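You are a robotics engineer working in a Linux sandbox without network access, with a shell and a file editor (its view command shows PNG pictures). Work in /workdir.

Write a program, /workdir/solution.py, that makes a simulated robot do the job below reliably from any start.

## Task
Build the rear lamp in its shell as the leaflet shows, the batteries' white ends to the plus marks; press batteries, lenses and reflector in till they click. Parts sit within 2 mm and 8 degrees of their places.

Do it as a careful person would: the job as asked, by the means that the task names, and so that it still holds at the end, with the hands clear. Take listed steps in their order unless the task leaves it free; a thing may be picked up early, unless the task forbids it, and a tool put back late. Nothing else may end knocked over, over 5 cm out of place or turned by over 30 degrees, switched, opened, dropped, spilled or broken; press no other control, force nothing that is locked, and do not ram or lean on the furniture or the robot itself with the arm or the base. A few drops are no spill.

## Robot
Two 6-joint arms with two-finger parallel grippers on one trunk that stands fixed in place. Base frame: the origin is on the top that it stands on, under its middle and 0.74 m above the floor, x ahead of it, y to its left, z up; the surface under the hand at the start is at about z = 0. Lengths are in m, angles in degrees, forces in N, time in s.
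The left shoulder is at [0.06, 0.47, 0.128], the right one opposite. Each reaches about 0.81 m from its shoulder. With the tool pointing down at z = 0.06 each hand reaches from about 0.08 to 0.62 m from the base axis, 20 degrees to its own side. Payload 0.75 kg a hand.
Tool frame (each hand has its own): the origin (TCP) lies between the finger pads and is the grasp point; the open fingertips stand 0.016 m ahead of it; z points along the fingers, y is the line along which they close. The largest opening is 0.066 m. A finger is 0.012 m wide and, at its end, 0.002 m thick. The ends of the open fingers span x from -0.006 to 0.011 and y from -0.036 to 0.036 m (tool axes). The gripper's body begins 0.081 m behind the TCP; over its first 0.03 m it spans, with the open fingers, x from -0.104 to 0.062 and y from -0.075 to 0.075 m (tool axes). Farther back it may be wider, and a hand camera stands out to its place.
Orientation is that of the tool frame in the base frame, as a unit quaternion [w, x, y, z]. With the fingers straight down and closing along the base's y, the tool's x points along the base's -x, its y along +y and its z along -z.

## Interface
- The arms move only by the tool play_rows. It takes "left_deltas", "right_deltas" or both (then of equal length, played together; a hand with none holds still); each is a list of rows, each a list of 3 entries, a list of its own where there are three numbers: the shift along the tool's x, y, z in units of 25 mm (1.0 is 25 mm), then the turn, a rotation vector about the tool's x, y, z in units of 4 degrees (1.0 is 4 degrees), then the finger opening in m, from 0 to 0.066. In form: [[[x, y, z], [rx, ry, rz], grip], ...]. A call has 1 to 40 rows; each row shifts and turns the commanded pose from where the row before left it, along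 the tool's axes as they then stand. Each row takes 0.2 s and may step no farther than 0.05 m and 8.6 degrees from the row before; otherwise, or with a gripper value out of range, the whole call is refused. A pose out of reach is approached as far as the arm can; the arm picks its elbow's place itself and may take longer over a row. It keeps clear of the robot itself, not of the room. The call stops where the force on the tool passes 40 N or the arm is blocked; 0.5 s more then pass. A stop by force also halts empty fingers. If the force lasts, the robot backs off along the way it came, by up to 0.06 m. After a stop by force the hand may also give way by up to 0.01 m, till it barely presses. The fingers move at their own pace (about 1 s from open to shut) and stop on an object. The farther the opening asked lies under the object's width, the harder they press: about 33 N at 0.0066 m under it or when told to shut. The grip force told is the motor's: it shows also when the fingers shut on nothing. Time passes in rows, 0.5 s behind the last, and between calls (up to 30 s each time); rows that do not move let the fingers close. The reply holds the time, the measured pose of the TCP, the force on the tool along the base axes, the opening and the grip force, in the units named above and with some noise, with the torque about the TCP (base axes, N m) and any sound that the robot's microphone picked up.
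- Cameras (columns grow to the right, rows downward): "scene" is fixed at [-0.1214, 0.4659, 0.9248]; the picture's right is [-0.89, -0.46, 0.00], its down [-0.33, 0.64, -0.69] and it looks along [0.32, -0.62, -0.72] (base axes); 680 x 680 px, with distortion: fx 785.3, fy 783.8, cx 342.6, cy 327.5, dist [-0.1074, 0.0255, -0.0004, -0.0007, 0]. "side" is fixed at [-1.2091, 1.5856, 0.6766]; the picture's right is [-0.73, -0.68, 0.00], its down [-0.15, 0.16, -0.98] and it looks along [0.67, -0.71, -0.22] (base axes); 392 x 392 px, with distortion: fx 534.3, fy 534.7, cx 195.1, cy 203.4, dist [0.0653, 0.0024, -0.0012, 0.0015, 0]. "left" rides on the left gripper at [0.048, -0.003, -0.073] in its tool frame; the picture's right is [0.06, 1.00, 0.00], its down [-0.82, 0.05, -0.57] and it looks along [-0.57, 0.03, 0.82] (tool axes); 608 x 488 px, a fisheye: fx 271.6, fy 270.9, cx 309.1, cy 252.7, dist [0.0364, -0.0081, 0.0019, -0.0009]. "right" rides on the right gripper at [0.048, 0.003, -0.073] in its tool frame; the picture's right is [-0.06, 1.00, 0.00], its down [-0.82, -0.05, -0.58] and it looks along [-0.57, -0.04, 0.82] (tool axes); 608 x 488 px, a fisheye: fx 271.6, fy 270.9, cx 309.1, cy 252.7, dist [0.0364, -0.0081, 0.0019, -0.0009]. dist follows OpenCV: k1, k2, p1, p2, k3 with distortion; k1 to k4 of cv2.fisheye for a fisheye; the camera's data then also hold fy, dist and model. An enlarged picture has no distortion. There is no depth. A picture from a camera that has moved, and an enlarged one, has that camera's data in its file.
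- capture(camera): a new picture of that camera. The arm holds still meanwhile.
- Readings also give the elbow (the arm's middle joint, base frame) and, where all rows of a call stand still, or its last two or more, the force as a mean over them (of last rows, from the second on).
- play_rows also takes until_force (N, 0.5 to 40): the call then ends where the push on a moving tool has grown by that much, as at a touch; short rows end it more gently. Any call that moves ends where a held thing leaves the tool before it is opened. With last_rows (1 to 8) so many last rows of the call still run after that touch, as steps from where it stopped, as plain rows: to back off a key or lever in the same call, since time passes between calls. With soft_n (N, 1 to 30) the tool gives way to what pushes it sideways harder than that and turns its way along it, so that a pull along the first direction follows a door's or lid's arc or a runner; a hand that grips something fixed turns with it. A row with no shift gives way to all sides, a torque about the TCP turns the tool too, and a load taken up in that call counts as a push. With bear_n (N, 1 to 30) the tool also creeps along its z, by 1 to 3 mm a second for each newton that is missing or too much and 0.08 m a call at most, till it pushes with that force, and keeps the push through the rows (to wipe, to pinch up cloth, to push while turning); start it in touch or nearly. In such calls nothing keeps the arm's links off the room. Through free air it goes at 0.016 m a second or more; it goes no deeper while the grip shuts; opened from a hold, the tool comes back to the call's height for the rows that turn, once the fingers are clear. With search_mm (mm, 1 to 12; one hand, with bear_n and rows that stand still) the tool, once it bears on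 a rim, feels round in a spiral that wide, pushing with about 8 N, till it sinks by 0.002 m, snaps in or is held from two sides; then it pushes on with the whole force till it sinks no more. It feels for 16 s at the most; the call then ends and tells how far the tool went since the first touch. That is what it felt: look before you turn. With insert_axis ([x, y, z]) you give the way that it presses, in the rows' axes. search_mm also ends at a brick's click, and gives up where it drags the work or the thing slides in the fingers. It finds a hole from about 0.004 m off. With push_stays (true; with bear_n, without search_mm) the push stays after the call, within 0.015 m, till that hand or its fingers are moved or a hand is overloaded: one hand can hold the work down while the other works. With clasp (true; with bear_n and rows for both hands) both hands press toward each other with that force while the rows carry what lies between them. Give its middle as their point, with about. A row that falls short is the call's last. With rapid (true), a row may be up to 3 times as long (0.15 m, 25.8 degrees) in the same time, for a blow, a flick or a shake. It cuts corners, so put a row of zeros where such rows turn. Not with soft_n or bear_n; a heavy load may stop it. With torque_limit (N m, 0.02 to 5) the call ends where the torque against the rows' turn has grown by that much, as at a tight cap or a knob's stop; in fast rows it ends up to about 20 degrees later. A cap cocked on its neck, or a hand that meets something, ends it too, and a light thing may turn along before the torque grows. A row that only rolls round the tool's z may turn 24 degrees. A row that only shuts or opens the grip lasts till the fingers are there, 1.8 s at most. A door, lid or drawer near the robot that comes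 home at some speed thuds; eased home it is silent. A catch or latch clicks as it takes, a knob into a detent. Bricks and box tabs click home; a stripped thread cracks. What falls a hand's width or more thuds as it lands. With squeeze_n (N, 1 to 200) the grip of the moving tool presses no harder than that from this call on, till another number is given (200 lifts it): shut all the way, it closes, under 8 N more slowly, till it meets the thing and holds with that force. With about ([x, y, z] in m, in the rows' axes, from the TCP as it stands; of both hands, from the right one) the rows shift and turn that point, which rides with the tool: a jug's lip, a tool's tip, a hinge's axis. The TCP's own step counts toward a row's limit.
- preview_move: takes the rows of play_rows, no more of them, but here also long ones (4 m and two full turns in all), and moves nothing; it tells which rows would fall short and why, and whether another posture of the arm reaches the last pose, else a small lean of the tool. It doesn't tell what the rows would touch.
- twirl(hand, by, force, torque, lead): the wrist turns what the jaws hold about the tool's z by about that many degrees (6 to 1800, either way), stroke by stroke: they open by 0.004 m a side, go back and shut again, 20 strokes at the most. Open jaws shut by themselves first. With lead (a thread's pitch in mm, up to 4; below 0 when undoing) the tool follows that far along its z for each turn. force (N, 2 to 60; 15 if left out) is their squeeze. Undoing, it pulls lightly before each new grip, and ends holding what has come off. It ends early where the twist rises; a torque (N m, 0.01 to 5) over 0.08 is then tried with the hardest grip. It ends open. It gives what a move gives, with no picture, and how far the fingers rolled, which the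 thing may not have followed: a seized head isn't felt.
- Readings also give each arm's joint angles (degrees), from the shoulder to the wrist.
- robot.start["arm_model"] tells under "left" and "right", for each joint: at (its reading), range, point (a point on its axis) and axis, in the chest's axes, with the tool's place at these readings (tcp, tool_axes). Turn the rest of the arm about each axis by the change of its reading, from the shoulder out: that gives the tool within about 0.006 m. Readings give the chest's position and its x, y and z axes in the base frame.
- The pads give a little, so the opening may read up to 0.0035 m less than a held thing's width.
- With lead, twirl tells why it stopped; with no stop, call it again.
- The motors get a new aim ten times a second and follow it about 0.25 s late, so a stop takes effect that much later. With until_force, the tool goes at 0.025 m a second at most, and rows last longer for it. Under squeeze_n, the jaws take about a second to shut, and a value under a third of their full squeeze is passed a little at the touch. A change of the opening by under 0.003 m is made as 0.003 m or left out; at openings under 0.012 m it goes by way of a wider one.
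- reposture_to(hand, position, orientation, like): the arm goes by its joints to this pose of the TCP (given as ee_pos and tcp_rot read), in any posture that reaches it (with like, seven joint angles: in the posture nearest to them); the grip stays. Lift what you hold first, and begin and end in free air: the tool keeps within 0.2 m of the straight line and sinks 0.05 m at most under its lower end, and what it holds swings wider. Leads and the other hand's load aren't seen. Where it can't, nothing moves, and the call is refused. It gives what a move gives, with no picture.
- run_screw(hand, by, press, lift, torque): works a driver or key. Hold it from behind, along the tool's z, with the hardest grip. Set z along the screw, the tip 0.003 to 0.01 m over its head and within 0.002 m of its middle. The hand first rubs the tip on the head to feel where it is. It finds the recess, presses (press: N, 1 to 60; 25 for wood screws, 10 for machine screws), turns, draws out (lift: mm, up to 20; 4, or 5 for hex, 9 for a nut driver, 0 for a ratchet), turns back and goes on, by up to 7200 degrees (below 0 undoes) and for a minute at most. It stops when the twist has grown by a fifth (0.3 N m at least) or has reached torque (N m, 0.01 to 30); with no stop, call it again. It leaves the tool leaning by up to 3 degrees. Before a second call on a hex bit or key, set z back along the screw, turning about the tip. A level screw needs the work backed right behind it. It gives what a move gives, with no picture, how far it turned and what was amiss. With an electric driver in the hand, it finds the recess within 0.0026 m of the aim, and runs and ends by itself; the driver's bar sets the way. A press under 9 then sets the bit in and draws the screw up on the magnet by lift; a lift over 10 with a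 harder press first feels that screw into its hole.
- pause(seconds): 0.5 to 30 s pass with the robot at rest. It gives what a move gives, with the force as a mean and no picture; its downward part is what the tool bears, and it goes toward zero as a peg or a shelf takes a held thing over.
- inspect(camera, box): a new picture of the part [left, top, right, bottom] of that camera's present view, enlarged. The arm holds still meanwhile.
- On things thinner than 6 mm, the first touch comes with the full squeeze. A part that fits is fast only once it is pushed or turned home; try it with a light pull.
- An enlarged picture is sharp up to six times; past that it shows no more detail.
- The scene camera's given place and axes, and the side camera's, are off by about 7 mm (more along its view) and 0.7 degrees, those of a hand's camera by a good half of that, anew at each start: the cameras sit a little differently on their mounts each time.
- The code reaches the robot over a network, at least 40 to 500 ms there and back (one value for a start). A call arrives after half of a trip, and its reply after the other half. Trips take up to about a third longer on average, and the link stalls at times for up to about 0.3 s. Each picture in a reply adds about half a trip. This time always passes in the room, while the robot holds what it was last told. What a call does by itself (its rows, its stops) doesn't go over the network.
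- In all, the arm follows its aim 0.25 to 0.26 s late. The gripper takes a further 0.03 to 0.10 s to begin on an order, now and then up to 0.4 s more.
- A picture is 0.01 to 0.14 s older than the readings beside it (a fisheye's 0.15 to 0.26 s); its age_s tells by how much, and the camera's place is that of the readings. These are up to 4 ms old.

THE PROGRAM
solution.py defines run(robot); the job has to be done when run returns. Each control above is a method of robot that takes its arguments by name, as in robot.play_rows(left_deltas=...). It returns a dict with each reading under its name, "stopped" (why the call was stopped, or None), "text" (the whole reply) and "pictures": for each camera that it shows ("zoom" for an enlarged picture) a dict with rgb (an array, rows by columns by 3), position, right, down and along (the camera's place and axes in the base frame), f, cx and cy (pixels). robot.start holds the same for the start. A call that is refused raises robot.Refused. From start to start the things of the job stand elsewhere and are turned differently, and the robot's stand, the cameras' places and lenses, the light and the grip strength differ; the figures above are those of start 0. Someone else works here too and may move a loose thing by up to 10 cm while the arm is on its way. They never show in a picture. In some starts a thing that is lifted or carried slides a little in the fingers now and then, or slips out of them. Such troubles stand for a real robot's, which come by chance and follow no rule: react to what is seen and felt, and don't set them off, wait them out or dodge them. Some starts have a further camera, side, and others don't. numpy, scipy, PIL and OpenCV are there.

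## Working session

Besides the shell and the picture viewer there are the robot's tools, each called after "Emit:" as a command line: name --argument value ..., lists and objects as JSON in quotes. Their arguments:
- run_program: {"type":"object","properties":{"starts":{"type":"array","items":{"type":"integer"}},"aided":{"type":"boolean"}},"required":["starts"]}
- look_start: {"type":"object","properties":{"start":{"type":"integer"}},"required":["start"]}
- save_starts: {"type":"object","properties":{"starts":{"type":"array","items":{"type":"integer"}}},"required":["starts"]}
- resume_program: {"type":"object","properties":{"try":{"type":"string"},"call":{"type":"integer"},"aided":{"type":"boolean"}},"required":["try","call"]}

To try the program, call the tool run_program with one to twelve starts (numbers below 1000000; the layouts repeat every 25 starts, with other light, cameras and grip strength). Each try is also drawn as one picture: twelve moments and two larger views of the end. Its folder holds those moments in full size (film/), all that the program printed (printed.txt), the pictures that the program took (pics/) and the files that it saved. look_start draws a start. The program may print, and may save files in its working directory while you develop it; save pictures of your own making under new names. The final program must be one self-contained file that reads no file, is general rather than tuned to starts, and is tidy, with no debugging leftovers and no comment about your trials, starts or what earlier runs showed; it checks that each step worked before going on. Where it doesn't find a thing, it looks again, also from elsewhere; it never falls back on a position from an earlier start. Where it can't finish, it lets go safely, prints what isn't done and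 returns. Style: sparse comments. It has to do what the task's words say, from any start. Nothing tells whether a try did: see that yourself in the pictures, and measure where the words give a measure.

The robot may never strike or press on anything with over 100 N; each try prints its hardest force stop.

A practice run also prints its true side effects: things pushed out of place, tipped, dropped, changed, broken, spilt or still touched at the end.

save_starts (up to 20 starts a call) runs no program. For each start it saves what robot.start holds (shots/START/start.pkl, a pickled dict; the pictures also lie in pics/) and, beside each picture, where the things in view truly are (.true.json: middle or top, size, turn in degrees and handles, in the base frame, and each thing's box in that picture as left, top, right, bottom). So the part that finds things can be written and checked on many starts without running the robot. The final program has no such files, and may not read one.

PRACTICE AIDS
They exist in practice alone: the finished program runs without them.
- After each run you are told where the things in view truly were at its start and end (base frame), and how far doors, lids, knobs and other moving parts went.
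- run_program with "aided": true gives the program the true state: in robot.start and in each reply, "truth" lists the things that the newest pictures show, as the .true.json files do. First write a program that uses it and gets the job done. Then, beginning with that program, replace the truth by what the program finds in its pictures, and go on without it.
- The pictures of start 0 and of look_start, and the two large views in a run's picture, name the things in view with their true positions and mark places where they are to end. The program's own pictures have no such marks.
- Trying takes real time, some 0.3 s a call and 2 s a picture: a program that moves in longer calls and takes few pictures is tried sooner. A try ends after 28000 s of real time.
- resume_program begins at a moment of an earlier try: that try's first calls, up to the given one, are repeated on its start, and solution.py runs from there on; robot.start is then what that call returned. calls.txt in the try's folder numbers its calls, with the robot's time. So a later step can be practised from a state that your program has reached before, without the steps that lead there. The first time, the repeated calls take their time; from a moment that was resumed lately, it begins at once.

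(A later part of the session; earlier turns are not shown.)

```bash
cd /workdir; cat src/c_models.py src/d_kin.py src/e_arm.py
```

```text
# ---------------------------------------------------------------- the shell, the fingers and the parts

def shell_shape():
    """The shell in its fixture; the origin is on the mat under its middle."""
    s = Shape(2.5)
    for i in (-1, 1):
        s.line((i * 29, -64, RIM), (i * 29, 64, RIM))
        s.line((-25, i * 68, RIM), (25, i * 68, RIM))
        s.line((i * 29, -45, 0), (i * 29, 45, 0))
        s.line((-12, i * 68, 0), (12, i * 68, 0))
        s.rect(i * 1.6, i * 25.9, -55, 55, RIM)
        s.rect(i * 1.6, i * 25.9, -55, 55, FLOOR, 0.3)
        s.rect(-19.8, 19.8, i * 58.2, i * 65, RIM)
        s.block(i * 25.9, i * 29, -66, 66, 0, RIM)
        s.block(-27, 27, i * 65, i * 68, 0, RIM)
        s.block(-29, 29, i * 55, i * 58.2, 0, RIM)
        for j in (-1, 1):
            s.circle((i * 25, j * 64, RIM), 4, 1, heading((i, j)) - 45, 90)
            corners = np.array([(29, 45, 0), (41, 45, 0), (41, 80, 0), (12, 80, 0), (12, 68.5, 0)]) * (i, j, 1)
            for a, b in zip(corners, corners[1:]):
                s.line(a + 6 * Z, b + 6 * Z)
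                s.line(a, b, 0.5)
            for a in corners:
                s.line(a, a + 6 * Z, 0.5)
            s.block(i * 29, i * 41, j * 45, j * 80, 0, 6)
            s.block(i * 12, i * 41, j * 68.5, j * 80, 0, 6)
    for y, half in ((-48.7, 1.5), (0, 1.8), (48.7, 1.5)):
        s.box(-POCKET - 4.1, -POCKET + 4.1, y - half, y + half, FLOOR, 14, 1, 0, 0)
    s.block(-1.6, 1.6, -55, 55, 0, RIM)
    s.block(-29, 29, -66, 66, 0, FLOOR)
    for y in (-38, 44):
        s.circle((POCKET, y, 6), 3.3, 0.5)
    return s


def finger_corners(opening, back):
    """Both fingers' cross sections that far behind their tips, in the grip's frame."""
    corners = FINGER_TIP + FINGER_TAPER * back + (0, opening / 2, 0)
    return np.array([corners, corners * (1, -1, 1)])


def finger_edges(opening):
    s = Shape(1.5)
    for k in (-1, 1):
        a, b, back, outer, front = (np.array([(5.15, -0.09, 0), (-5.15, -0.2, -0.47), (-19.4, 3.83, -40),
                                              (5.25, 3.32, -3.54), (12.76, 19.45, -40)]) + (0, opening / 2, 0)) * (1, k, 1)
        for ends in ((a, b), (b, back), (outer, front)):
            s.line(*ends)
    return s


def finger_solids(opening):
    s = Shape(1)
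    for tip, root in zip(finger_corners(opening, 0), finger_corners(opening, 70)):
        s.hull(np.r_[tip, root])
    return s


def board_shape():
    s = Shape(1.5)
    s.box(-49, 49, -8.5, 8.5, 0, 1.6, 1, 0, 0.5)
    s.box(-5.9, 5.9, -5.9, 5.9, 1.6, 8.5, 2, 1, 1)
    s.box(34, 39, -5, 5, 1.6, 2.7, 1.5, 0, 0.3)
    s.box(-47.5, -41.9, -5, 5, 1.6, 3.4, 1.5, 0, 0.5)
    s.cylinder(0, 0, 2.25, 8.5, 11.6)
    for z in (8.5, 11.6):
        s.circle((0, 0, z), 2.25, 0.7)
    for x in (-LED, LED):
        s.cylinder(x, 0, 2.47, 1.6, 6.35)
        s.circle((x, 0, 1.6), 2.47)
        s.domes.append((np.array([x, 0, 6.35]), 2.47))
    for x in (-38, 44):
        s.circle((x, 0, 1.6), 1.86, 1.5)
    return s


def cup_shape():
    s = Shape(0.8)
    s.rods.append((0 * Z, 10 * Z, 7.8, 0.5))
    for z, r, weight in ((10, 7.8, 1), (10, 6.94, 1), (0, 7.8, 0.7), (2.2, 2.75, 0.7)):
        s.circle((0, 0, z), r, weight)
    wall = np.array([(2.9, 0, 0), (7.8, 0, 0), (7.8, 0, 10), (7.25, 0, 10), (2.9, 0, 2.2)])
    for a in range(0, 360, 30):
        s.hull(np.r_[wall @ turn(Z, a), wall @ turn(Z, a + 31)])
    return s


def button_shape():
    s = Shape(0.8)
    s.cylinder(0, 0, 5.8, 0, 10.5)
    for z, r in ((0, 5.8), (10.5, 5.8), (12, 4.6)):
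        s.circle((0, 0, z), r)
    return s


def battery_shape():
    """z points to the white end."""
    s = Shape(1.0)
    s.cylinder(0, 0, 5.15, -22.1, 20.9)
    for z in (-22.1, 11.1, 20.9):
        s.circle((0, 0, z), 5.15, 2)
    return s


def cover_shape(hole, long=54.7, wide=11.95, high=22.0, fillet=1.8, bore=6.57):
    s = Shape(2)
    top = np.array([(i * (long - fillet), j * (wide - fillet), high - fillet) for i, j in CORNERS])
    foot = top * (1, 1, 0)
    s.rods += [(a, b, fillet, 1) for a, b in zip(np.r_[top, top], np.r_[np.roll(top, 1, 0), foot])]
    for k in (-1, 1):
        s.line((-53, k * wide, 0), (53, k * wide, 0))
        s.line((k * long, -10, 0), (k * long, 10, 0))
    ball = fillet * unit(np.array([(x, y, z) for x in (-1.0, 0, 1) for y in (-1, 0, 1) for z in (0, 1)]))
    s.hull(np.r_[top[:, None] + ball, foot[:, None] + ball * (0.9, 0.9, 0)].reshape(-1, 3))
    if hole:
        s.circle((0, 0, high), bore, 2)
    return s


def side_lens_shape():
    """The narrower chamfer is the lead-in at the foot."""
    s = Shape(1.2)
    levels = ((18.73, 2.27, -11), (19.65, 3.2, -9.8), (19.65, 3.2, 9.53), (18.45, 1.98, 11))
    rings = np.array([[(i * x, j * y, z) for i, j in CORNERS] for x, y, z in levels])
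    for ring in rings:
        s.loop(ring)
    for a, b in zip(rings[:-1].reshape(-1, 3), rings[1:].reshape(-1, 3)):
        s.line(a, b)
    s.hull(rings.reshape(-1, 3))
    return s


@dataclass(eq=False)
class Kind:
    """A kind of part: its looks, how it lies, how it is held and how it goes in."""
    name: str
    shape: Shape
    low: tuple      # corners of its box
    high: tuple
    colour: str     # None for a mirror
    patch: tuple    # half sizes of its coloured patch from above
    fold: int       # the turn about z after which it is the same
    rests: tuple    # directions that may point up as it lies, the usual one first
    widths: dict    # its width for each turn of the hand about z
    hold: tuple     # the height on z that the fingers aim at, and how far their tips go past it
    lean: float     # how far the hand may lean when it puts the part in
    entry: float    # how far above its seat it begins to engage
    press: tuple = None   # for a part that clicks: finger opening and turn to press on its top

    def __post_init__(self):
        self.low, self.high = np.array(self.low), np.array(self.high)
        self.middle, self.round = (self.low + self.high) / 2, self.fold < 90
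        self.corners = np.array(list(product(*zip(self.low, self.high))))
        self.spins, self.widths = np.array(list(self.widths)), np.array(list(self.widths.values()))
        turns = np.array([[hand_down(spin, pitch) for pitch in PITCHES] for spin in self.spins])
        self.holds = np.tile(np.eye(4), turns.shape[:2] + (1, 1))
        self.holds[..., :3, :3], self.holds[..., :3, 3] = turns, self.hold[0] * Z + self.hold[1] * turns[..., 2]

    def bottom(self, T):
        if self.round:
            return carry(T, [self.low[2] * Z, self.high[2] * Z])[:, 2].min() - self.high[0] * norm(T[:2, 2])
        return carry(T, self.corners)[:, 2].min()


def all_round(width):
    return dict.fromkeys(range(0, 360, 15), width)


def cover(name, hole, hold):
    return Kind(name, cover_shape(hole), (-54.7, -12, 0), (54.7, 12, 22), 'red', (54, 12), 180, (Z, Y, -Z),
                {0: 24, 180: 24}, hold, 20, 8, (50, 0))


BOARD = Kind('circuit board', board_shape(), (-49, -8.5, 0), (49, 8.5, 9), 'green', (49, 8), 360, (Z,),
             dict.fromkeys((0, 90, 180, 270), 11.8), (6, 2), 20, 7)
CUP = Kind('mirror cup', cup_shape(), (-7.8, -7.8, 0), (7.8, 7.8, 10), None, (7, 7), 15, (Z, X, -Z), all_round(15.6), (6, 3), 50, 7.5)
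BUTTON = Kind('button', button_shape(), (-5.8, -5.8, 0), (5.8, 5.8, 12), 'yellow', (5, 5), 15, (Z, X, -Z), all_round(11.6), (7.5, 3), 50, 4.5)
BATTERY = Kind('battery', battery_shape(), (-5.2, -5.2, -22), (5.2, 5.2, 22), 'green', (16, 5), 15, (X,), all_round(10.3), (0, 2.5), 20, 8, (16, 0))
LENS, REFLECTOR = cover('lamp lens', True, (17, 5)), cover('reflector', False, (18.5, 3))
SIDE = Kind('side lens', side_lens_shape(), (-19.6, -3.2, -11), (19.6, 3.2, 11), 'orange', (19, 11), 180, (Y, Z, -Z),
            {90: 39.3, 270: 39.3}, (4.3, 2.5), 50, 8.5, (14, 90))
KINDS = BOARD, CUP, BUTTON, BATTERY, LENS, REFLECTOR, SIDE
SHELL = shell_shape()


# ---------------------------------------------------------------- kinematics

class Chain:
    """An arm's six joints as the robot's model gives them. Works on stacks of postures, too."""

    def __init__(self, start, side):
        model = start['arm_model'][side]
        self.used = [j for j, (low, high) in enumerate(model['range']) if high > low]
        chest = np.array(start['chest position'])
        self.axes = unit(np.array(model['axis'])[self.used])
        self.points = 1000 * (np.array(model['point'])[self.used] + chest)
        self.at, self.limits = np.array(model['at'])[self.used], np.array(model['range'])[self.used]
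        self.tool = pose(1000 * (np.array(model['tcp']) + chest), rigid(np.array(model['tool_axes']).T))
        self.screws = np.zeros((6, 4, 4))
        self.screws[:, :3, :3] = np.cross(np.eye(3), self.axes[:, None])
        self.screws[:, :3, 3] = np.cross(self.points, self.axes)

    def links(self, q):
        t = np.radians(q - self.at)[..., None, None]
        links = np.eye(4) + np.sin(t) * self.screws + (1 - np.cos(t)) * (self.screws @ self.screws)
        for j in range(1, 6):
            links[..., j, :, :] = links[..., j - 1, :, :] @ links[..., j, :, :]
        return links

    def forward(self, q):
        return self.links(q)[..., 5, :, :] @ self.tool

    def jacobian(self, q, point):
        links = self.links(q)
        axes = (links[..., :3, :3] @ self.axes[..., None])[..., 0]
        points = (links[..., :3, :3] @ self.points[..., None])[..., 0] + links[..., :3, 3]
        return np.concatenate([np.radians(np.cross(axes, point[..., None, :] - points)), axes], -1).swapaxes(-1, -2)

    def solve(self, T, q):
        """The postures near q that reach T, and whether they do."""
        for _ in range(30):
            now = self.forward(q)
            miss = apart(T, now)
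            if abs(miss).max() < 0.005:
                break
            J = self.jacobian(q, now[..., :3, 3])
            Jt = J.swapaxes(-1, -2)
            step = np.linalg.solve(Jt @ J + 1e-3 * np.eye(6), Jt @ miss[..., None])[..., 0]
            q = q + step * 20 / np.maximum(abs(step).max(-1, keepdims=True), 20)
        return q, abs(miss).max(-1) < 0.05

    def reach(self, T):
        """The elbow-up postures that reach T, and how far they keep from the joints' limits and the straight wrist."""
        q = np.tile(READY, T.shape[:-2] + (1,))
        out = T[..., :3, 3] - 200 * T[..., :3, 2] - self.points[0]
        q[..., 0] = np.degrees(np.arctan2(out[..., 1], out[..., 0]))
        q[..., 5] = rotvec(self.forward(q)[..., :3, :3].swapaxes(-1, -2) @ T[..., :3, :3])[..., 2]
        q, reached = self.solve(T, q)
        q = wrap(q)
        room = np.minimum(q - self.limits[:, 0], self.limits[:, 1] - q).min(-1)
        return q, np.where(reached, np.minimum(room, np.minimum(q[..., 4] - 15, q[..., 2] - 18)), -90)


class Body:
    """The arm as it truly is: joint offsets, camera mount and the shell's place, from views of the shell."""

    DOUBT = np.array([2.5] * 6 + [4, 4, 4, 0.8, 0.8, 0.8] + [40, 40, 2, 0.2, 0.2, 10])

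    def __init__(self, chain, mount):
        self.chain, self.given_mount, self.mount = chain, mount, mount
        self.offset, self.views = np.zeros(6), []
        self.shell = self.first_shell = None
        self.fingers = inv(mount) @ pose(FINGERTIPS)

    def camera(self, q):
        return self.chain.forward(q + self.offset) @ self.mount

    def grip(self, q):
        return self.camera(q) @ self.fingers

    def reach(self, G):
        q, room = self.chain.reach(G @ inv(self.mount @ self.fingers))
        return q - self.offset, room

    def solve(self, G, q):
        q, reached = self.chain.solve(G @ inv(self.mount @ self.fingers), q + self.offset)
        return q - self.offset, reached

    def learn(self, q, seen):
        """Takes in a view: the shell's pose in the camera's frame at the posture q."""
        self.views.append((q, seen))
        qs, seen = (np.array(column) for column in zip(*self.views))

        def misses(x):
            x = x * self.DOUBT
            found = self.chain.forward(qs + x[:6]) @ self.given_mount @ twist(x[6:12]) @ seen
            miss = apart(found, self.first_shell @ twist(x[12:])) / np.repeat([0.5, 0.25], 3)
            return np.r_[(miss / (1 + (miss ** 2).mean(1, keepdims=True) / 9) ** 0.25).ravel(), x / self.DOUBT]

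        x = least_squares(misses, np.zeros(18), method='lm').x * self.DOUBT
        self.offset, self.mount = x[:6], self.given_mount @ twist(x[6:12])
        self.shell = self.first_shell @ twist(x[12:])


# ---------------------------------------------------------------- moving

class Trouble(Exception):
    """A step did not work."""


def rows_along(tools, opening):
    steps = [untwist(inv(a) @ b) for a, b in zip(tools, tools[1:])]
    return [[(d[:3] / 25).tolist(), (d[3:] / 4).tolist(), opening / 1000] for d in steps]


class Arm:
    """The right arm. Poses are those of the grip, the point between the fingertips."""

    def __init__(self, robot):
        self.robot, self.chain = robot, Chain(robot.start, 'right')
        self.heard = ''
        self.take(robot.start)
        self.aim, self.opening = self.q - SAG, 66.0
        self.lens = robot.start['pictures']['right']
        self.body = Body(self.chain, inv(self.tool) @ camera_pose(self.lens))

    def take(self, reply):
        w, x, y, z = reply['right_tcp_rot']
        self.tool = pose(1000 * np.array(reply['right_ee_pos']), Rotation.from_quat([x, y, z, w]).as_matrix())
        q = np.array(reply['right_joint angles'])[self.chain.used]
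        T = self.chain.forward(q)
        J = self.chain.jacobian(q, T[:3, 3])
        self.q = q + np.linalg.solve(J.T @ J + 2 * np.eye(6), J.T @ apart(self.tool, T))
        self.width, self.stopped = 1000 * reply['right_width'], reply.get('stopped')
        self.force = np.array(reply['right_wrist_force'])
        self.heard += reply.get('text', '')
        self.reply = reply  #D
        odd = [l for l in reply.get('text', '').split('\n') if not l.startswith(('time_s', 'left_', 'right_', 'right joints', 'chest'))]  #D
        if any(odd) or self.stopped: note('   REPLY', odd, self.stopped)  #D

    @property
    def grip(self):
        return self.body.grip(self.q)

    def play(self, aims, free=True, **how):
        """Commands these postures, one a row. In free air the joints stay within their play of the aim."""
        rows = rows_along(self.chain.forward(np.r_[[self.aim], aims, [aims[-1]] * 2]), self.opening)
        for first in range(0, len(rows), 40):
            self.take(self.robot.play_rows(right_deltas=rows[first:first + 40], **how))
            if self.stopped:
                self.aim = self.q - SAG
                raise Trouble(f'the arm stopped: {self.stopped}')
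        self.aim = aims[-1]
        KIN.append(np.r_[self.q, self.aim, self.force, self.reply['right_ft_torque'], free])  #D
        if free:
            self.aim = np.clip(self.aim, self.q - SAG - PLAY - 0.1, self.q - SAG + PLAY + 0.1)

    def follow(self, postures, stride=25.0, **how):
        """Moves through these postures in rows of at most that stride."""
        path = np.r_[[self.q], postures]
        aims = [self.aim]
        for a, b in zip(path, path[1:]):
            slack = np.clip(aims[-1] + SAG - a + 4 * (b - a), -PLAY, PLAY)
            aims.append(b - SAG + slack)
        aims = np.array(aims)
        tools = self.chain.forward(aims)
        steps = apart(tools[1:], tools[:-1])
        rows = np.maximum(norm(steps[:, :3], axis=1) / stride, norm(steps[:, 3:], axis=1) / min(6.5, stride))
        marks = np.r_[0, np.cumsum(rows + 1e-6)]
        at = np.linspace(0, marks[-1], int(np.ceil(marks[-1])) + 1)[1:]
        self.play(np.array([np.interp(at, marks, joint) for joint in aims.T]).T, **how)

    def line(self, G, q=None):
        """The postures along the straight way to G."""
        q = self.q if q is None else q
        start = self.body.grip(q)
        d = apart(G, start)
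        count = int(max(norm(d[:3]) / 6, norm(d[3:]) / 5)) + 1
        postures = []
        for share in np.arange(1, count + 1) / count:
            q, reached = self.body.solve(pose(start[:3, 3] + share * d[:3], turn(d[3:], share) @ start[:3, :3]), q)
            if not reached:
                raise Trouble('out of reach')
            postures.append(q)
        return postures

    def nudge(self, G, stride=2.0, free=True):
        """One short move toward G that takes up the joints' play."""
        step, slack = self.line(G)[-1] - self.q, self.aim + SAG - self.q
        way = np.sign(step) * (abs(step) > FINE)
        step = 0.85 * abs(way) * step + way * np.maximum(0.8 * PLAY - way * slack, 0)
        count = int(np.clip(norm(apart(G, self.grip)[:3]) / stride + 1, 2, 40))
        self.play(self.aim + np.outer(np.arange(1, count + 1) / count, step), free)

    def settle(self, G, within=0.6, rounds=6):
        """Brings the grip to G; height counts for less than the other directions."""
        for _ in range(rounds):
            miss = apart(G, self.grip)
            if norm(miss * (1, 1, 0.5, 0.6, 0.6, 0.8)) < within:
                return
            self.nudge(G)

    def relax(self):
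        """Takes the load off the joints."""
        self.play(np.linspace(self.aim, self.q - SAG, 4)[1:], free=False)

    def open(self, opening):
        self.opening = float(np.clip(opening, 0, 66))
        self.play([self.aim], free=False)

    def look(self, points):
        """An enlarged picture of the hand camera that holds these points."""
        camera = self.body.camera(self.q)
        seen = carry(inv(camera), points)
        seen = np.clip(seen[:, :2] / np.maximum(seen[:, 2:], 1), -1.1, 1.1)
        want = (seen.min(0) + seen.max(0)) / 2 + np.array([[-0.5], [0.5]]) * max(np.ptp(seen, axis=0).max(), 0.38)
        box = np.arctan(want)
        for _ in range(30):
            corners = np.array([(x, y) for x in box[:, 0] for y in box[:, 1]])
            r = norm(corners, axis=1, keepdims=True) + 1e-9
            corners *= np.tan(np.minimum(r, 1.3)) / r
            box += 0.4 * (np.arctan(want) - np.arctan([corners.min(0), corners.max(0)]))
        box = np.clip(box * self.lens['f'] + (self.lens['cx'], self.lens['cy']), 0, self.lens['rgb'].shape[1::-1])
        reply = self.robot.inspect(camera='right', box=np.rint(box).astype(int).ravel().tolist())
        TRUTH.update(now=reply.get('truth'))  #D
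        return View(reply['pictures']['zoom'], camera)

    def fingers(self):
        """The fingers, as something that hides edges."""
        return finger_solids(self.width), self.grip, 1.0


def park_left(robot):
    """Takes the left hand out of the work space."""
    w, x, y, z = robot.start['left_tcp_rot']
    R, here = Rotation.from_quat([x, y, z, w]).as_matrix(), 1000 * np.array(robot.start['left_ee_pos'])
    if here[1] < 350:
        there = np.array([min(here[0], 320), 420, max(here[2], 230)])
        tools = [pose(p, R) for p in np.linspace(here, there, int(norm(there - here) / 25) + 2)]
        robot.play_rows(left_deltas=rows_along(tools, 66))
```

```bash
cd /workdir; cat src/f_plan.py src/g_find.py
```

```text
# ---------------------------------------------------------------- choosing postures and ways

class Part:
    def __init__(self, kind, T):
        self.kind, self.T = kind, T

    @property
    def middle(self):
        return carry(self.T, self.kind.middle)

    def distance(self, points):
        out = abs(carry(inv(self.T), points) - self.kind.middle) - (self.kind.high - self.kind.low) / 2
        return norm(np.maximum(out, 0), axis=-1) + np.minimum(out.max(-1), 0)


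class Planner:
    """Keeps the hand clear of the table, the parts, the robot's own posts and the leaflets behind the mat."""

    def __init__(self, arm):
        self.arm, self.body, self.loose, self.fitted = arm, arm.body, [], []

    def clearance(self, G):
        points = carry(G, BULK)
        gaps = [points[..., 2] - 5, norm(points[..., :2], axis=-1) - 70, norm(points[..., :2] - self.arm.chain.points[0, :2], axis=-1) - 75]
        if self.body.shell is not None:
            x, y, z = np.moveaxis(carry(inv(self.body.shell), points), -1, 0)
            gaps[0] = z
            gaps += [np.maximum(z - 30, np.maximum(abs(x) - 30, abs(y) - 70)), 0.9 * (self.back - 30 - points[..., 0]) + 0.45 * z]
        return np.min(gaps + [part.distance(points) for part in self.loose], axis=(0, -1))

    @property
    def back(self):
        """Where the leaflets stand."""
        return self.body.shell[0, 3] + 190

    def costs(self, G):
        """The postures for a stack of grip poses, and how awkward each is."""
        q, room = self.body.reach(G)
        gap = self.clearance(G)
        cost = np.maximum(1 - room / 15, 0) + 2 * np.maximum(1 - gap / 30, 0) ** 2 + (np.maximum(q[..., 2] - FOLDED, 0) / 15) ** 2
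        return q, np.where((room > 2) & (gap > 6), cost, np.inf)

    def allows(self, G):
        """Asks the robot whether it can get there, where the arm is folded close to itself."""
        arm, q = self.arm, self.body.reach(G)[0]
        if q[2] < FOLDED:
            return True
        tools = arm.chain.forward(np.linspace(arm.aim, q - SAG, 5))
        tools = np.r_[tools[:1], pose(40 * Z) @ tools[1:], [shifted(tools[-1], 4 * unit(arm.chain.points[0] * (1, 1, 0) - G[:3, 3]) - 3 * Z)]]
        reply = arm.robot.preview_move(right_deltas=rows_along(tools, arm.opening))
        note('  preview', q, reply['text'][:100])  #D
        return 'would fall short' not in reply['text']

    def way(self, postures):
        """Through these postures by the joints, at an even height."""
        path = np.concatenate([np.linspace(a, b, int(abs(b - a).max() / 4) + 2)[1:] for a, b in zip(postures, postures[1:])])
        G = self.body.grip(path)
        ends = self.body.grip(np.array([postures[0], postures[-1]]))[:, 2, 3]
        G[:, 2, 3] = np.maximum(G[:, 2, 3], np.linspace(*ends, len(path) + 1)[1:])
        lifted, reached = self.body.solve(G, path)
        return list(np.where(reached[:, None], lifted, path)), self.clearance(G).min()

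    def go(self, G):
        """Up, over and down to G."""
        arm = self.arm
        q, room = self.body.reach(G)
        if room < 0:
            raise Trouble('out of reach')
        now = arm.grip
        if norm(apart(G, now)[[0, 1, 3, 4, 5]]) < 12 and abs(q - arm.q).max() < 60:
            arm.follow(arm.line(G), 10)
            return
        up = arm.line(shifted(now, Z * max(TRAVEL - now[2, 3], 0)))
        down = [q] + arm.line(shifted(G, Z * max(TRAVEL - G[2, 3], 0)), q)
        over, gap = self.way([up[-1], down[-1]])
        if gap < min(20, self.clearance(np.array([now, G])).min() - 2):
            hub = self.body.reach(pose(np.r_[MIDDLE, 115], hand_down(0)))[0]
            over = self.way([up[-1], np.r_[hub[:5], up[-1][5]], np.r_[hub[:5], q[5]], down[-1]])[0]
        arm.follow(up + over + down[-2::-1])

    def gaze(self, point, distance, pitch=0, yaw=None):
        """Goes where the camera sees the point from that far, clear of the fingers."""
        options = [(y, p) for y in range(-180, 180, 15) for p in pitch + np.array([0, 15, -15, 30, -30, -45])]
        ahead = CAMERA + distance * turn(Y, -8) @ Z
        G = np.array([pose(point - hand_down(*o) @ ahead, hand_down(*o)) for o in options])
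        q, cost = self.costs(G)
        yaws, pitches = np.array(options).T
        cost += abs(pitches - pitch) / 15 + np.where((G[:, 2, 3] < 38) | (q[:, 2] > FOLDED + 4), np.inf, 0)
        cost += abs(q - self.arm.q).max(1) / 200 if yaw is None else abs(wrap(yaws - yaw)) / 30
        if not np.isfinite(cost.min()):
            raise Trouble('nowhere to look from')
        self.go(G[cost.argmin()])

    def hold_costs(self, part, lean, taking):
        """How awkward each hold of a part is where it lies (taking) or where it is to go."""
        kind = part.kind
        G = part.T @ kind.holds
        tips = carry(G, FINGER_TIP[:2])[..., 2].min(-1) - abs(G[..., 2, 1]) * kind.widths[:, None] / 2
        G[..., 2, 3] += np.maximum(kind.bottom(part.T) + 0.7 - tips, 0) * taking
        tilt = np.degrees(np.arccos(np.clip(-G[..., 2, 2], -1, 1)))
        camera_low = -np.degrees(np.arcsin(G[..., 2, 0].clip(-1, 1)))
        able = (tilt < lean + 1) & (abs(G[..., 2, 1]) < 0.42) & (taking | (camera_low < 21))
        cost = np.full(able.shape, np.inf)
        if able.any():
            cost[able] = self.costs(G[able])[1] + self.costs(shifted(G[able], 35 * Z))[1] / 2
        cost += (tilt / 30) ** 2 + 8 * abs(G[..., 2, 1])
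        others = self.loose + self.fitted if taking or lean > 20 else []
        for other in others:
            if other is not part and other.kind is not BOARD or other in self.loose and other is not part:
                if norm(other.middle - part.middle) < 130:
                    room = 2 if other in self.fitted else 5
                    for spin, width in enumerate(kind.widths):
                        fingers = np.concatenate([finger_corners(width + 6, back) for back in (0, 7, 14, 22)]).reshape(-1, 3)
                        cost[spin] += 6 * np.clip(1 - other.distance(carry(G[spin], fingers)).min(-1) / room, 0, 2) ** 2
        return G, cost

    def best_hold(self, part, goal, lean, ask=True):
        """The cost, the hold and the goal's turn about its z that suit both taking a part and putting it there."""
        kind = part.kind
        G, take = self.hold_costs(part, 52, True)
        put = self.hold_costs(Part(kind, goal), lean, False)[1]
        turns = kind.spins[None] - kind.spins[:, None]
        cost = np.where((turns % kind.fold == 0)[..., None], take[:, None] + put[None], np.inf)
        if kind is BOARD:
            cost[1::2] += 0.5
        for _ in range(40):
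            a, b, pitch = np.unravel_index(cost.argmin(), cost.shape)
            if not ask or np.isinf(cost.min()) or self.allows(G[a, pitch]):
                break
            cost[a, :, pitch] = np.inf
        return cost.min(), inv(part.T) @ G[a, pitch], kind.widths[a], pose(R=turn(Z, turns[a, b]))


# ---------------------------------------------------------------- finding things in a picture

def ramp(value, low, high):
    return np.clip((value - low) / (high - low), 0, 1)


class Sheet:
    """A view as it would look from straight above, true at one height, with a pixel for each mm."""

    def __init__(self, view, height, white=np.ones(3), half=180):
        eye, along = view.camera[:3, 3], view.camera[:3, 2]
        self.corner = (eye + along * (height - eye[2]) / min(along[2], -0.3))[:2] - half
        self.height, self.view = height, view
        self.points = np.dstack([*(np.mgrid[:2 * half, :2 * half] + self.corner[:, None, None]), np.full((2 * half,) * 2, height)])
        self.uv = view.pixels(carry(inv(view.camera), self.points)).astype(np.float32)
        self.seen = view.inside(self.uv, 1)
        shrink = max(view.f / norm(eye - self.points[half, half]) * 0.35, 0.5)
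        self.rgb = cv2.remap(cv2.GaussianBlur(view.rgb, (0, 0), shrink), self.uv, None, cv2.INTER_LINEAR, borderMode=cv2.BORDER_REPLICATE) / white
        self.level = np.log(self.rgb + 10).astype(np.float32)

    def blank(self, corners):
        """Leaves out what a body with these corners covers."""
        mask = np.zeros(self.view.rgb.shape[:2], np.uint8)
        uv = self.view.pixels(carry(inv(self.view.camera), corners))
        cv2.fillConvexPoly(mask, cv2.convexHull(np.clip(uv, -5000, 5000).astype(np.int32)), 1)
        self.seen &= cv2.remap(mask, self.uv, None, cv2.INTER_NEAREST) == 0

    def match(self, layers, size, yaws):
        """The best response to a turned stencil, and its turn. layers: pairs of a map and its weights over u, v."""
        x, y = np.mgrid[-size:size + 1, -size:size + 1]
        responses = []
        for yaw in np.radians(yaws):
            u, v = x * np.cos(yaw) + y * np.sin(yaw), y * np.cos(yaw) - x * np.sin(yaw)
            responses.append(sum(cv2.filter2D((layer * self.seen).astype(np.float32), -1, weights(u, v).astype(np.float32),
                                              borderType=cv2.BORDER_CONSTANT) for layer, weights in layers))
        return np.max(responses, 0), np.array(yaws)[np.argmax(responses, 0)]

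    def peaks(self, response, yaw, least, spacing, count):
        """The strength, place and turn of the best responses."""
        found = np.argwhere((response == ndimage.maximum_filter(response, 2 * spacing + 1)) & (response > least) & self.seen)
        found = sorted(map(tuple, found), key=lambda at: -response[at])[:count]
        return [(response[at], self.points[at], yaw[at]) for at in found]


def mean_over(mask):
    return mask / mask.sum()


def spot_shell(view):
    """Where a dark box stands between four blue corners, or None."""
    sheet = Sheet(view, 10)
    r, g, b = np.moveaxis(sheet.level, 2, 0)
    blue, dark = ramp(b - r, 0.2, 0.4), ramp(np.percentile(g[sheet.seen], 80) - g, 0.5, 0.9) * ramp(r - b, 0.4, 0.25)

    def corners(u, v):
        return mean_over((abs(u) < 41) & (abs(v) < 80) & (abs(u) > 12) & (abs(v) > 45) & ((abs(u) > 29) | (abs(v) > 68)))

    def box(u, v):
        return mean_over((abs(u) < 27) & (abs(v) < 66))

    response, yaw = sheet.match([(blue, lambda u, v: corners(u, v) - box(u, v)), (dark, lambda u, v: box(u, v) / 2)], 92, range(-90, 90, 4))
    for strength, place, yaw in sheet.peaks(response, yaw, 0.7, 30, 1):
        note('spot', strength, place, yaw)  #D
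        return pose(place * (1, 1, 0.4), turn(Z, yaw))


def facing(view, shell):
    """Turns the shell's pose so that the pocket with the contacts and the lettering is at -x."""
    floor = np.array([(x, y, 4) for x in np.arange(-18, -9.0) for y in np.arange(-52, 53.0)])
    contrast = []
    for side in (1, -1):
        uv = view.pixels(carry(inv(view.camera) @ shell, floor * (side, 1, 1))).astype(np.float32)
        contrast.append(cv2.remap(view.rgb, uv[None], None, cv2.INTER_LINEAR).std())
    note('facing', np.array(contrast))  #D
    return shell if contrast[0] > contrast[1] else shell @ pose(R=turn(Z, 180))


def mat_white(view, shell):
    """The colour that the white mat has in this camera."""
    sheet = Sheet(view, shell[2, 3])
    near = sheet.rgb[sheet.seen & (norm(sheet.points - shell[:3, 3], axis=2) < 125)]
    white = np.median(near[near.sum(1) > np.median(near.sum(1))], 0)
    return white / white.mean()


def colour_map(level, colour):
    r, g, b = np.moveaxis(level, -1, 0)
    if colour == 'green':
        return ramp(g - r, 0.1, 0.35) * ramp(g - b, 0, 0.12)
    if colour == 'red':
        return ramp(r - g, 0.25, 0.6) * ramp(g - b - 0.6 * (r - g), 0.15, -0.1)
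    if colour == 'yellow':
        return ramp(g - b, 0.5, 0.85) * ramp(r - g, 0.4, 0.28)
    return ramp(r - g, 0.22, 0.33) * ramp(g - b, 0.2, 0.4) * ramp(r - g, 0.9, 0.7)


def spots(sheet, kind):
    """Places where a part of this kind may lie."""
    long, wide = kind.patch
    if kind.colour:
        def stencil(u, v):
            out = np.maximum(abs(u) - long, abs(v) - wide)
            return mean_over(out < 0) - mean_over((out > 3) & (out < 8))

        response, yaw = sheet.match([(colour_map(sheet.level, kind.colour), stencil)], long + 9, range(0, 180, 6 if long > wide else 180))
        return sheet.peaks(response, yaw, 0.3, wide + 4, 4)
    gx, gy = (cv2.Sobel(sheet.level.mean(2), cv2.CV_32F, *d, scale=1 / 8) for d in ((1, 0), (0, 1)))
    slope = (gy + 1j * gx) ** 2 / (gx ** 2 + gy ** 2 + 0.03 ** 2)

    def ring(u, v):
        return mean_over(abs(np.hypot(u, v) - long - 0.5) < 1.5) * np.exp(2j * np.arctan2(v, u))

    response, yaw = sheet.match([(slope.real, lambda u, v: ring(u, v).real), (slope.imag, lambda u, v: ring(u, v).imag)], long + 3, [0])
    return sheet.peaks(response, yaw, 0.12, 8, 6)


def resting(kind, up, place, yaw):
    """A part that lies over that place with this direction up and its length turned by yaw."""
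    T = pose(R=turn(Z, yaw) @ (turn(X, 180) if up[2] < 0 else swing(up, Z)))
    T = shifted(T, place - carry(T, kind.middle))
    return shifted(T, Z * (place[2] - kind.bottom(T)))


def lying_doubt(kind, T, shift, tilt, yaw):
    """The doubt about a part that lies on the table."""
    doubts = doubt((shift, shift, min(shift, 3), tilt, tilt, yaw), pose(kind.middle, T[:3, :3].T))
    if kind.round:
        doubts[:3] -= np.radians(np.cross(kind.middle, Z))[:, None] * doubts[5]
        doubts[5] = 0
    return doubts


def recognise(view, kind, spot, ground, covers, rests):
    """The ways that a part may lie at a spot, with their scores, the best first."""
    eye, (_, place, yaw), found = view.camera[:3, 3], spot, []
    for up in rests:
        sideways = kind.round and not up[2]
        turns = range(0, 360, 40) if sideways and kind is not BATTERY else (0,) if kind.fold <= 180 and up[2] else (0, 180)
        for more in turns:
            T = resting(kind, up, np.r_[place[:2], ground], yaw + more)
            middle = carry(T, kind.middle)
            T = shifted(T, (eye + (place - eye) * (middle[2] - eye[2]) / (place[2] - eye[2]) - middle) + 5.5 * T[:3, 2] * (kind is BATTERY))
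            found.append(fit(kind.shape, view, T, lying_doubt(kind, T, 2.5, 4 if kind.high[0] > 40 else 7, 15 if len(turns) > 2 else 4), covers, 2500))
    return sorted(found, key=lambda f: -f[1])
```

```bash
cd /workdir; cat src/h_job.py; echo ------; cat aid.py dbg0.py dbg1.py dv.py u9.py mont.py
```

```text
# ---------------------------------------------------------------- the job

class Job:
    def __init__(self, robot):
        self.robot, self.arm = robot, Arm(robot)
        self.body, self.plan = self.arm.body, Planner(self.arm)
        self.part = self.held = self.shell = None

    # ---- looking

    def covers(self, but=None):
        parts = [(p.kind.shape, self.shell @ inv(self.body.shell) @ p.T, 0.3) for p in self.plan.fitted if p is not but]
        if self.part and self.part is not but:
            parts.append((self.part.kind.shape, self.arm.grip @ self.held, 1.0))
        return parts + [self.arm.fingers()]

    def see_shell(self, spread=2.5, also=np.empty((0, 3))):
        """Measures the shell from where the camera is now."""
        view = self.arm.look(np.r_[carry(self.body.shell, [(42 * x, 81 * y, 5) for x, y in CORNERS]), also])
        self.shell = self.body.shell
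        for wide in (spread, 3 * spread):
            T, score = fit(SHELL, view, self.body.shell, doubt(wide * np.repeat([1, 0.4], 3)), self.covers(), 3000)
            note('  shell', score, untwist(inv(self.body.shell) @ T))  #D
            if score > 0.5:
                self.shell = T
                return view
        raise Trouble('the shell is not to be seen')

    def see_held(self, view=None):
        """Measures how the part sits in the fingers."""
        kind, grip = self.part.kind, self.arm.grip
        view = view or self.arm.look(carry(grip @ self.held, kind.middle + 1.3 * (kind.corners - kind.middle)))
        for wide in (1, 4):
            spread = (1.2 * wide, 0.3, 1.2 * wide, 0.7, 2.5 * wide, 0.7)
            T, score = fit(kind.shape, view, grip @ self.held, doubt(spread, inv(self.held)), [self.arm.fingers()])
            note('  held', score, apart(inv(grip) @ T, self.held))  #D
            if score > 0.45:
                self.held = inv(grip) @ T
                return
        raise Trouble(f'the {kind.name} is not in the fingers')

    def find_shell(self):
        for point in SURVEY:
            view = self.overview(np.r_[point, 0])
            guess = spot_shell(view)
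            if guess is not None:
                T, score = fit(SHELL, view, guess, doubt((4, 4, 12, 3, 3, 3)), [self.arm.fingers()], 6000)
                note('  first', score, apart(T, guess))  #D
                if score > 0.4:
                    T = facing(view, T)
                    self.body.first_shell = pose(T[:3, 3] * (1, 1, 0) + 4 * Z, turn(Z, heading(T[:3, 0])))
                    self.body.learn(self.arm.q, inv(view.camera) @ T)
                    return
        raise Trouble('the shell is not to be found')

    def overview(self, point, distance=290, radius=135, yaw=None):
        self.plan.gaze(point, distance, -5, yaw)
        return self.arm.look(around(point, radius) * (1, 1, 0) + point[2] * Z)

    def calibrate(self):
        arm, body = self.arm, self.body
        for k, (yaw, pitch) in enumerate([(0, 10), (0, -15), (-60, 20), (-100, 0), (50, 25), (90, -15), (140, 10), (190, 0)]):
            self.plan.gaze(body.shell[:3, 3], 170, pitch, yaw)
            view = self.see_shell(7 if k < 3 else 3)
            body.learn(arm.q, inv(view.camera) @ self.shell)
        self.plan.go(pose(carry(body.shell, (-110, 0, 90)), hand_down(0)))
        view = arm.look(around(arm.grip[:3, 3] - 15 * arm.grip[:3, 2], 45))
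        T, score = fit(finger_edges(arm.width), view, arm.grip, doubt((4, 4, 4, 0.5, 0.5, 0.5)), tries=4000)
        note('fingers', score, untwist(inv(arm.grip) @ T))  #D
        body.fingers = inv(view.camera) @ T

    # ---- handling

    def take(self, part, hold, width):
        arm, kind = self.arm, part.kind
        arm.opening = width + 14
        self.plan.go(shifted(part.T @ hold, 28 * Z))
        view = arm.look(carry(part.T, kind.middle + 1.2 * (kind.corners - kind.middle)) + around(0 * Z, 6))
        T, score = fit(kind.shape, view, part.T, lying_doubt(kind, part.T, 2, 2, 2), [arm.fingers()])
        note('  over', score, apart(T, part.T))  #D
        if score < 0.45:
            raise Trouble(f'the {kind.name} has gone')
        part.T, G = T, T @ hold
        arm.opening = width + 7
        arm.follow(arm.line(shifted(G, 11 * Z)), 6)
        arm.settle(shifted(G, 10 * Z), 1.2)
        arm.follow(arm.line(G), 3)
        for _ in range(3):
            if abs(apart(G, arm.grip) * (1, 1, 1.5, 0, 0, 0)).max() < 1:
                break
            arm.nudge(G)
        note('  at', apart(G, arm.grip))  #D
        if arm.grip[2, 3] - G[2, 3] > 2:
            raise Trouble('something is in the way of the fingers')
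        arm.open(0)
        note('  width', arm.width, arm.reply['right_finger_force'], apart(G, arm.grip))  #D
        if not -4 < arm.width - width < 1.5:
            raise Trouble(f'the fingers missed the {kind.name}')
        self.plan.loose.remove(part)
        self.part, self.held = part, inv(arm.grip) @ T
        across = self.held[:3, :3] @ hold[:3, 1]
        self.held = pose(R=swing(across, Y)) @ self.held
        self.held[1, 3] = 0
        arm.follow(arm.line(shifted(arm.grip, 25 * Z)), 8)
        self.see_held()

    def lower(self, goal, end, push):
        """Leads the grip down to that height over the goal, pushing no harder than that. Gives the height reached."""
        arm, patience = self.arm, 3 if push < 10 else 0
        for _ in range(25):
            height, firm = apart(arm.grip, goal)[2], arm.force[2] > push
            note('    low', height, apart(arm.grip, goal)[[0, 1, 3, 4, 5]], arm.force)  #D
            patience -= firm
            if height < end + 0.4 or patience < 0 or 'snap' in arm.heard:
                break
            arm.nudge(shifted(goal, Z * (height if firm else max(height - 2.5, end - 1))), 1.0, free=False)
        return height

    def let_go(self):
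        arm = self.arm
        arm.relax()
        arm.open(self.part.kind.widths[0] + (2 if self.part.kind is REFLECTOR else 4.5))
        self.part, out = None, arm.grip @ pose(-7 * Z)
        arm.follow(arm.line(out), 3)
        arm.opening += 8
        arm.follow(arm.line(shifted(out, 16 * Z)), 6)

    def insert(self, seat):
        arm, part, kind = self.arm, self.part, self.part.kind
        self.plan.go(shifted(self.body.shell @ seat, (kind.entry + 14) * Z) @ inv(self.held))
        arm.heard = ''
        for attempt in range(6):
            self.see_shell()
            self.see_held()
            goal = self.shell @ seat @ inv(self.held)
            if attempt == 0:
                arm.settle(shifted(goal, (kind.entry + 7) * Z), 1.5)
                continue
            for _ in range(4):
                self.lower(goal, kind.entry + 1, 7)
                if norm(apart(arm.grip, goal)[:2]) < 0.9:
                    break
                arm.settle(shifted(goal, (kind.entry + 5) * Z), 1.0, 2)
            if self.lower(goal, max(kind.lower, 1), 7) < max(kind.entry - 3.5, kind.lower + 0.5):
                break
            arm.relax()
            arm.follow(arm.line(shifted(goal, (kind.entry + 6) * Z)), 3)
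        else:
            raise Trouble(f'the {kind.name} does not go in')
        goal = shifted(arm.grip, -Z * apart(arm.grip, goal)[2])
        self.lower(goal, kind.lower - 2 * (kind.lower < 0), 28 if kind.lower < 0 else 6.9)
        self.snapped = 'snap' in arm.heard
        self.let_go()
        part.T = self.body.shell @ seat
        self.plan.fitted.append(part)

    def see_fitted(self, part, seat):
        self.plan.gaze(carry(self.body.shell, seat[:3, 3]), 150, 15, 0)
        view = self.see_shell()
        kind = part.kind
        if kind.high[0] < 40:
            view = self.arm.look(around(carry(self.shell @ seat, kind.middle), kind.high.max() + 8))
        T, score = fit(kind.shape, view, self.shell @ seat, doubt((1.5, 1.5, 1.5, 3, 3, 3)), self.covers(part) + [(SHELL, self.shell, 0.2)])
        T = inv(self.shell) @ T
        part.T = self.body.shell @ T
        note('  fitted', score, apart(T, seat), T[:3, 3])  #D
        return T

    def press(self, part, opening, yaw):
        arm = self.arm
        top = carry(part.T, part.kind.corners)[:, 2].max()
        G = pose((*part.middle[:2], top), self.body.shell[:3, :3] @ hand_down(yaw))
        arm.opening, arm.heard = opening, ''
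        self.plan.go(shifted(G, 10 * Z))
        self.lower(G, -8, 28)
        arm.relax()
        arm.follow(arm.line(shifted(arm.grip, 15 * Z)), 5)

    def restage(self, part, goal):
        """Lays the part down where and how it can be taken for its goal."""
        kind, plan = part.kind, self.plan
        spot = self.free_spot()
        options = []
        for up in kind.rests:
            for yaw in range(0, 360, 360 if kind.round and up[2] else 20):
                T = pose(spot, turn(Z, yaw) @ (swing(up, Z) if up[2] > -0.5 else turn(X, 180)))
                T = shifted(T, Z * (spot[2] - kind.bottom(T)))
                options.append((plan.best_hold(Part(kind, T), goal, kind.lean, False)[0], T))
        best = None
        for after, T in sorted(options, key=lambda o: o[0])[:10]:
            before, hold, width, spin = plan.best_hold(part, T, 50)
            if best is None or before + after < best[0]:
                best = before + after, hold, width, T @ spin
        cost, hold, width, T = best
        note('  restage', cost, T[:3, 3])  #D
        if not np.isfinite(cost):
            raise Trouble(f'the {kind.name} is out of reach')
        self.take(part, hold, width)
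        plan.go(shifted(T, 10 * Z) @ inv(self.held))
        self.see_held()
        self.arm.heard = ''
        self.lower(T @ inv(self.held), -1, 7)
        part.T = self.arm.grip @ self.held
        plan.loose.append(part)
        self.let_go()

    def install(self, kind, seat, press=None):
        for _ in range(3):
            part = self.find(kind)
            goal = self.body.shell @ seat
            cost, hold, width, spin = self.plan.best_hold(part, goal, kind.lean)
            note(kind.name, part.middle, 'cost', cost, 'tilt', angle((part.T @ hold)[:3, 2], -Z))  #D
            if cost > 5.5:
                self.restage(part, goal)
                continue
            self.take(part, hold, width)
            self.insert(seat @ spin)
            self.see_fitted(part, seat @ spin)
            if press and not self.snapped:
                self.press(part, *press)
                self.see_fitted(part, seat @ spin)
            return part

    def build(self):
        park_left(self.robot)
        self.survey()
        self.calibrate()
        self.survey()
        board = inv(self.body.shell) @ self.install(BOARD, pose((POCKET, 0, 8), turn(Z, 90))).T
        for side in (-1, 1):
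            self.install(CUP, pose(carry(board, (side * LED, 0, 1.6))))
        self.install(BUTTON, pose(carry(board, (0, 0, 8.5))))
        for side in (-1, 1):
            self.install(BATTERY, pose((-POCKET, side * 24.5, 11.5), turn(X, 90)), (16, 0))
        self.install(LENS, pose((POCKET, 0, 3), turn(Z, 90)), (50, 0))
        self.install(REFLECTOR, pose((-POCKET, 0, 3), turn(Z, 90)), (50, 0))
        for side in (-1, 1):
            self.install(SIDE, pose((0, side * 61.6, 14)), (14, 90))
------

NM = {'circuit board': BOARD, 'lamp lens': LENS, 'reflector': REFLECTOR, 'side lens': SIDE, 'battery': BATTERY, 'mirror cup': CUP, 'lamp button': BUTTON}
def _survey(self):
    th = self.robot.start['truth']
    S = np.array([t for t in th if t['name'] == 'lamp shell'][0]['centre']) * 1000 - 8 * Z
    if self.body.shell is None:
        self.body.shell = self.body.first_shell = pose(S); return
    import pickle
    views = []
    for i, x in enumerate((120, 280, 440)):
        for y in (-420, -220, -20)[::(-1) ** i]:
            P = np.array([x, y, 5.0])
            self.plan.gaze(P, 290)
            v = self.arm.look(around(P, 135) * (1, 1, 0))
            views.append(dict(rgb=v.rgb, f=v.f, cx=v.centre[0], cy=v.centre[1], camera=v.camera, grip=self.arm.grip, width=self.arm.width, truth=TRUTH['now']))
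    pickle.dump(dict(views=views, shell=self.body.shell, S=S), open('survey.pkl', 'wb'))
    for t in th:
        if t['name'] in NM:
            k = NM[t['name']]; R = turn(Z, t['yaw'])
            if k is BATTERY or t['tilt'] > 45 and k is not SIDE: R = R @ turn(Y, 90)
            if k is SIDE: R = R @ turn(Z, 90) @ turn(X, 90)
            self.plan.loose.append(Part(k, self.body.shell @ pose(np.array(t['centre']) * 1000 - S - R @ k.middle, R)))
def _find(self, kind):
    part = [p for p in self.plan.loose if p.kind is kind][0]
    self.arm.opening = 66
    self.plan.gaze(part.middle, 160 if kind.high[0] > 40 else 135)
    view = self.arm.look(around(part.middle, max(kind.high.max() + 8, 25)))
    out = []
    for yaw in (0,) if kind in (SIDE, CUP, LENS, REFLECTOR) else (0, 180):
        T = pose(part.middle, turn(Z, yaw)) @ pose(-part.middle) @ part.T
        out.append(fit(kind.shape, view, T, lying_doubt(Part(kind, T), 4, 7, 4), [self.arm.fingers()], 5000))
    T, score = max(out, key=lambda o: o[1]); note('find', kind.name, np.array([o[1] for o in out]), apart(T, part.T))
    part.T = T
    return part
Job.survey, Job.find = _survey, _find
Job.free_spot = lambda self: carry(self.body.shell, (20, -150, 0))
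def run(robot):
    job = Job(robot)
    try: job.build()
    except Trouble as t: note('TROUBLE', t); print('TROUBLE', t)
    np.save('kin.npy', KIN)
    job.plan.gaze(job.body.shell[:3, 3], 200, 15, 0); job.arm.look(around(job.body.shell[:3, 3], 85))
    for t in TRUTH['now']:
        if t['name'] in NM: note(t['name'], t['centre'], t['yaw'], t['tilt'], t['foot_top_z'])
import os, time
TRUTH, KIN = {}, []
np.set_printoptions(precision=2, suppress=True, linewidth=200)
def note(*a):
    with open('log.txt', 'a') as f:
        f.write(' '.join(f'{x:.2f}' if isinstance(x, float) else str(x) for x in a) + '\n')

_fit, _n = fit, [0]
def fit(shape, view, guess, doubts, covers=(), tries=1500):
    T, score = _fit(shape, view, guess, doubts, covers, tries)
    if not hasattr(view, 'no'):
        _n[0] += 1; view.no = _n[0]; view.fits = []
    view.fits.append((score, shape, T, covers))
    im = (255 * (view.rgb[..., ::-1] / 255.) ** 0.75).astype(np.uint8)
    k = 608 / len(im); im = cv2.resize(im, (608, 608), interpolation=cv2.INTER_CUBIC)
    best = {}
    for f in view.fits:
        if f[0] >= best.get(id(f[1]), (0,))[0]: best[id(f[1])] = f
    for j, (sc, sh, TT, cov) in enumerate(sorted(best.values(), key=lambda f: -f[0])[:2]):
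        uv = visible_edges(sh, inv(view.camera) @ TT, view, [(c, inv(view.camera) @ w, g) for c, w, g in cov])[0]
        for p in uv: cv2.circle(im, tuple(np.rint(((p + 0.5) * k - 0.5) * 16).astype(int)), 14, [(0, 255, 255), (255, 0, 255)][j], -1, cv2.LINE_AA, 4)
        cv2.putText(im, f'{view.no} {sc:.2f}', (5, 40 + 22 * j), 0, 0.7, (0, 0, 255), 2)
    cv2.imwrite(f'o{view.no:03d}.jpg', im)
    note(f'      [{view.no}]', end := '') if False else None
    LAST[0] = view.no
    return T, score
LAST = [0]
_note = note
def note(*a): _note(f'{LAST[0]:3d}', *a)
import pickle,glob,numpy as np,cv2
from solution import *
import solution as S
S.note=lambda *a:None
fit=S._fit; S.fit=fit
NM = {'circuit board': BOARD, 'lamp lens': LENS, 'reflector': REFLECTOR, 'side lens': SIDE, 'battery': BATTERY, 'mirror cup': CUP, 'lamp button': BUTTON}
def load(run):
    d=pickle.load(open(f'runs/{run}/survey.pkl','rb'))
    for v in d['views']:
        v['view']=View(v,v['camera']); v['fingers']=(finger_solids(v['width']),v['grip'],1.0)
        v['things']=[(NM[t['name']],carry(d['shell'],np.array(t['centre'])*1000-d['S']),t) for t in v['truth'] if t['name'] in NM]
    return d
RUNS=[f'018_start{s}' for s in (0,3,5,8,9,12,13,14)]
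from dv import *
import collections,time,sys
from multiprocessing import Pool
def one(run):
    d=load(run); white=mat_white(d['views'][0]['view'],d['shell']); best={}; false=collections.defaultdict(list)
    for v in d['views']:
        for k,P,t in v['things']: best.setdefault((k.name,tuple(t['centre'])),[])
        if v['tag']!='survey': continue
        sh=Sheet(v['view'],d['shell'][2,3]+7,white)
        sh.blank(carry(d['shell'],list(product((-30,30),(-69,69),(0,12)))))
        for k in KINDS:
            for sp in spots(sh,k):
                if sp[1][0]>d['shell'][0,3]+195: continue
                T,sc=recognise(v['view'],k,sp,d['shell'][2,3]-1,[v['fingers']],k.rests[:1])[0]
                m=carry(T,k.middle); hit=[(k.name,tuple(t['centre'])) for kk,P,t in v['things'] if kk is k and norm((P-m)[:2])<10]
                if hit: best[hit[0]].append((round(float(sp[0]),2),round(float(sc),2)))
                else:
                    other=[kk.name for kk,P,t in v['things'] if norm((P-m)[:2])<15]
                    false[k.name].append((round(float(sc),2),round(float(sp[0]),2),other[0] if other else m[:2].round().tolist()))
    return best,false
t0=time.time(); R=Pool(2).map(one,RUNS); print(time.time()-t0)
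for k in KINDS:
    print(k.name,'true',sorted(max(b,key=lambda x:x[0]*x[1],default=(0,0)) for best,_ in R for kk,b in best.items() if kk[0]==k.name)[:9])
    print('   false',sorted([f for _,false in R for f in false[k.name]],key=lambda x:-x[0]*x[1])[:7])
import cv2,numpy as np,sys,glob
def mont(files,cols=3,size=600,out='v/a.png',gamma=1.0):
    ims=[]
    for f in files:
        im=cv2.imread(f) if isinstance(f,str) else f
        s=size/max(im.shape[:2]); im=cv2.resize(im,None,fx=s,fy=s,interpolation=cv2.INTER_AREA if s<1 else cv2.INTER_CUBIC)
        if gamma!=1: im=(255*(im/255.)**gamma).astype(np.uint8)
        c=np.zeros((size,size,3),np.uint8); c[:im.shape[0],:im.shape[1]]=im[:size,:size]
        if isinstance(f,str): cv2.putText(c,f.split('/')[-1][:-4],(3,14),0,0.5,(255,0,255),1)
        ims.append(c)
    while len(ims)%cols: ims.append(np.zeros_like(ims[0]))
    cv2.imwrite(out,np.vstack([np.hstack(ims[i:i+cols]) for i in range(0,len(ims),cols)]))
if __name__=='__main__':
    mont(sys.argv[4:],int(sys.argv[2]),int(sys.argv[3]),sys.argv[1])
```

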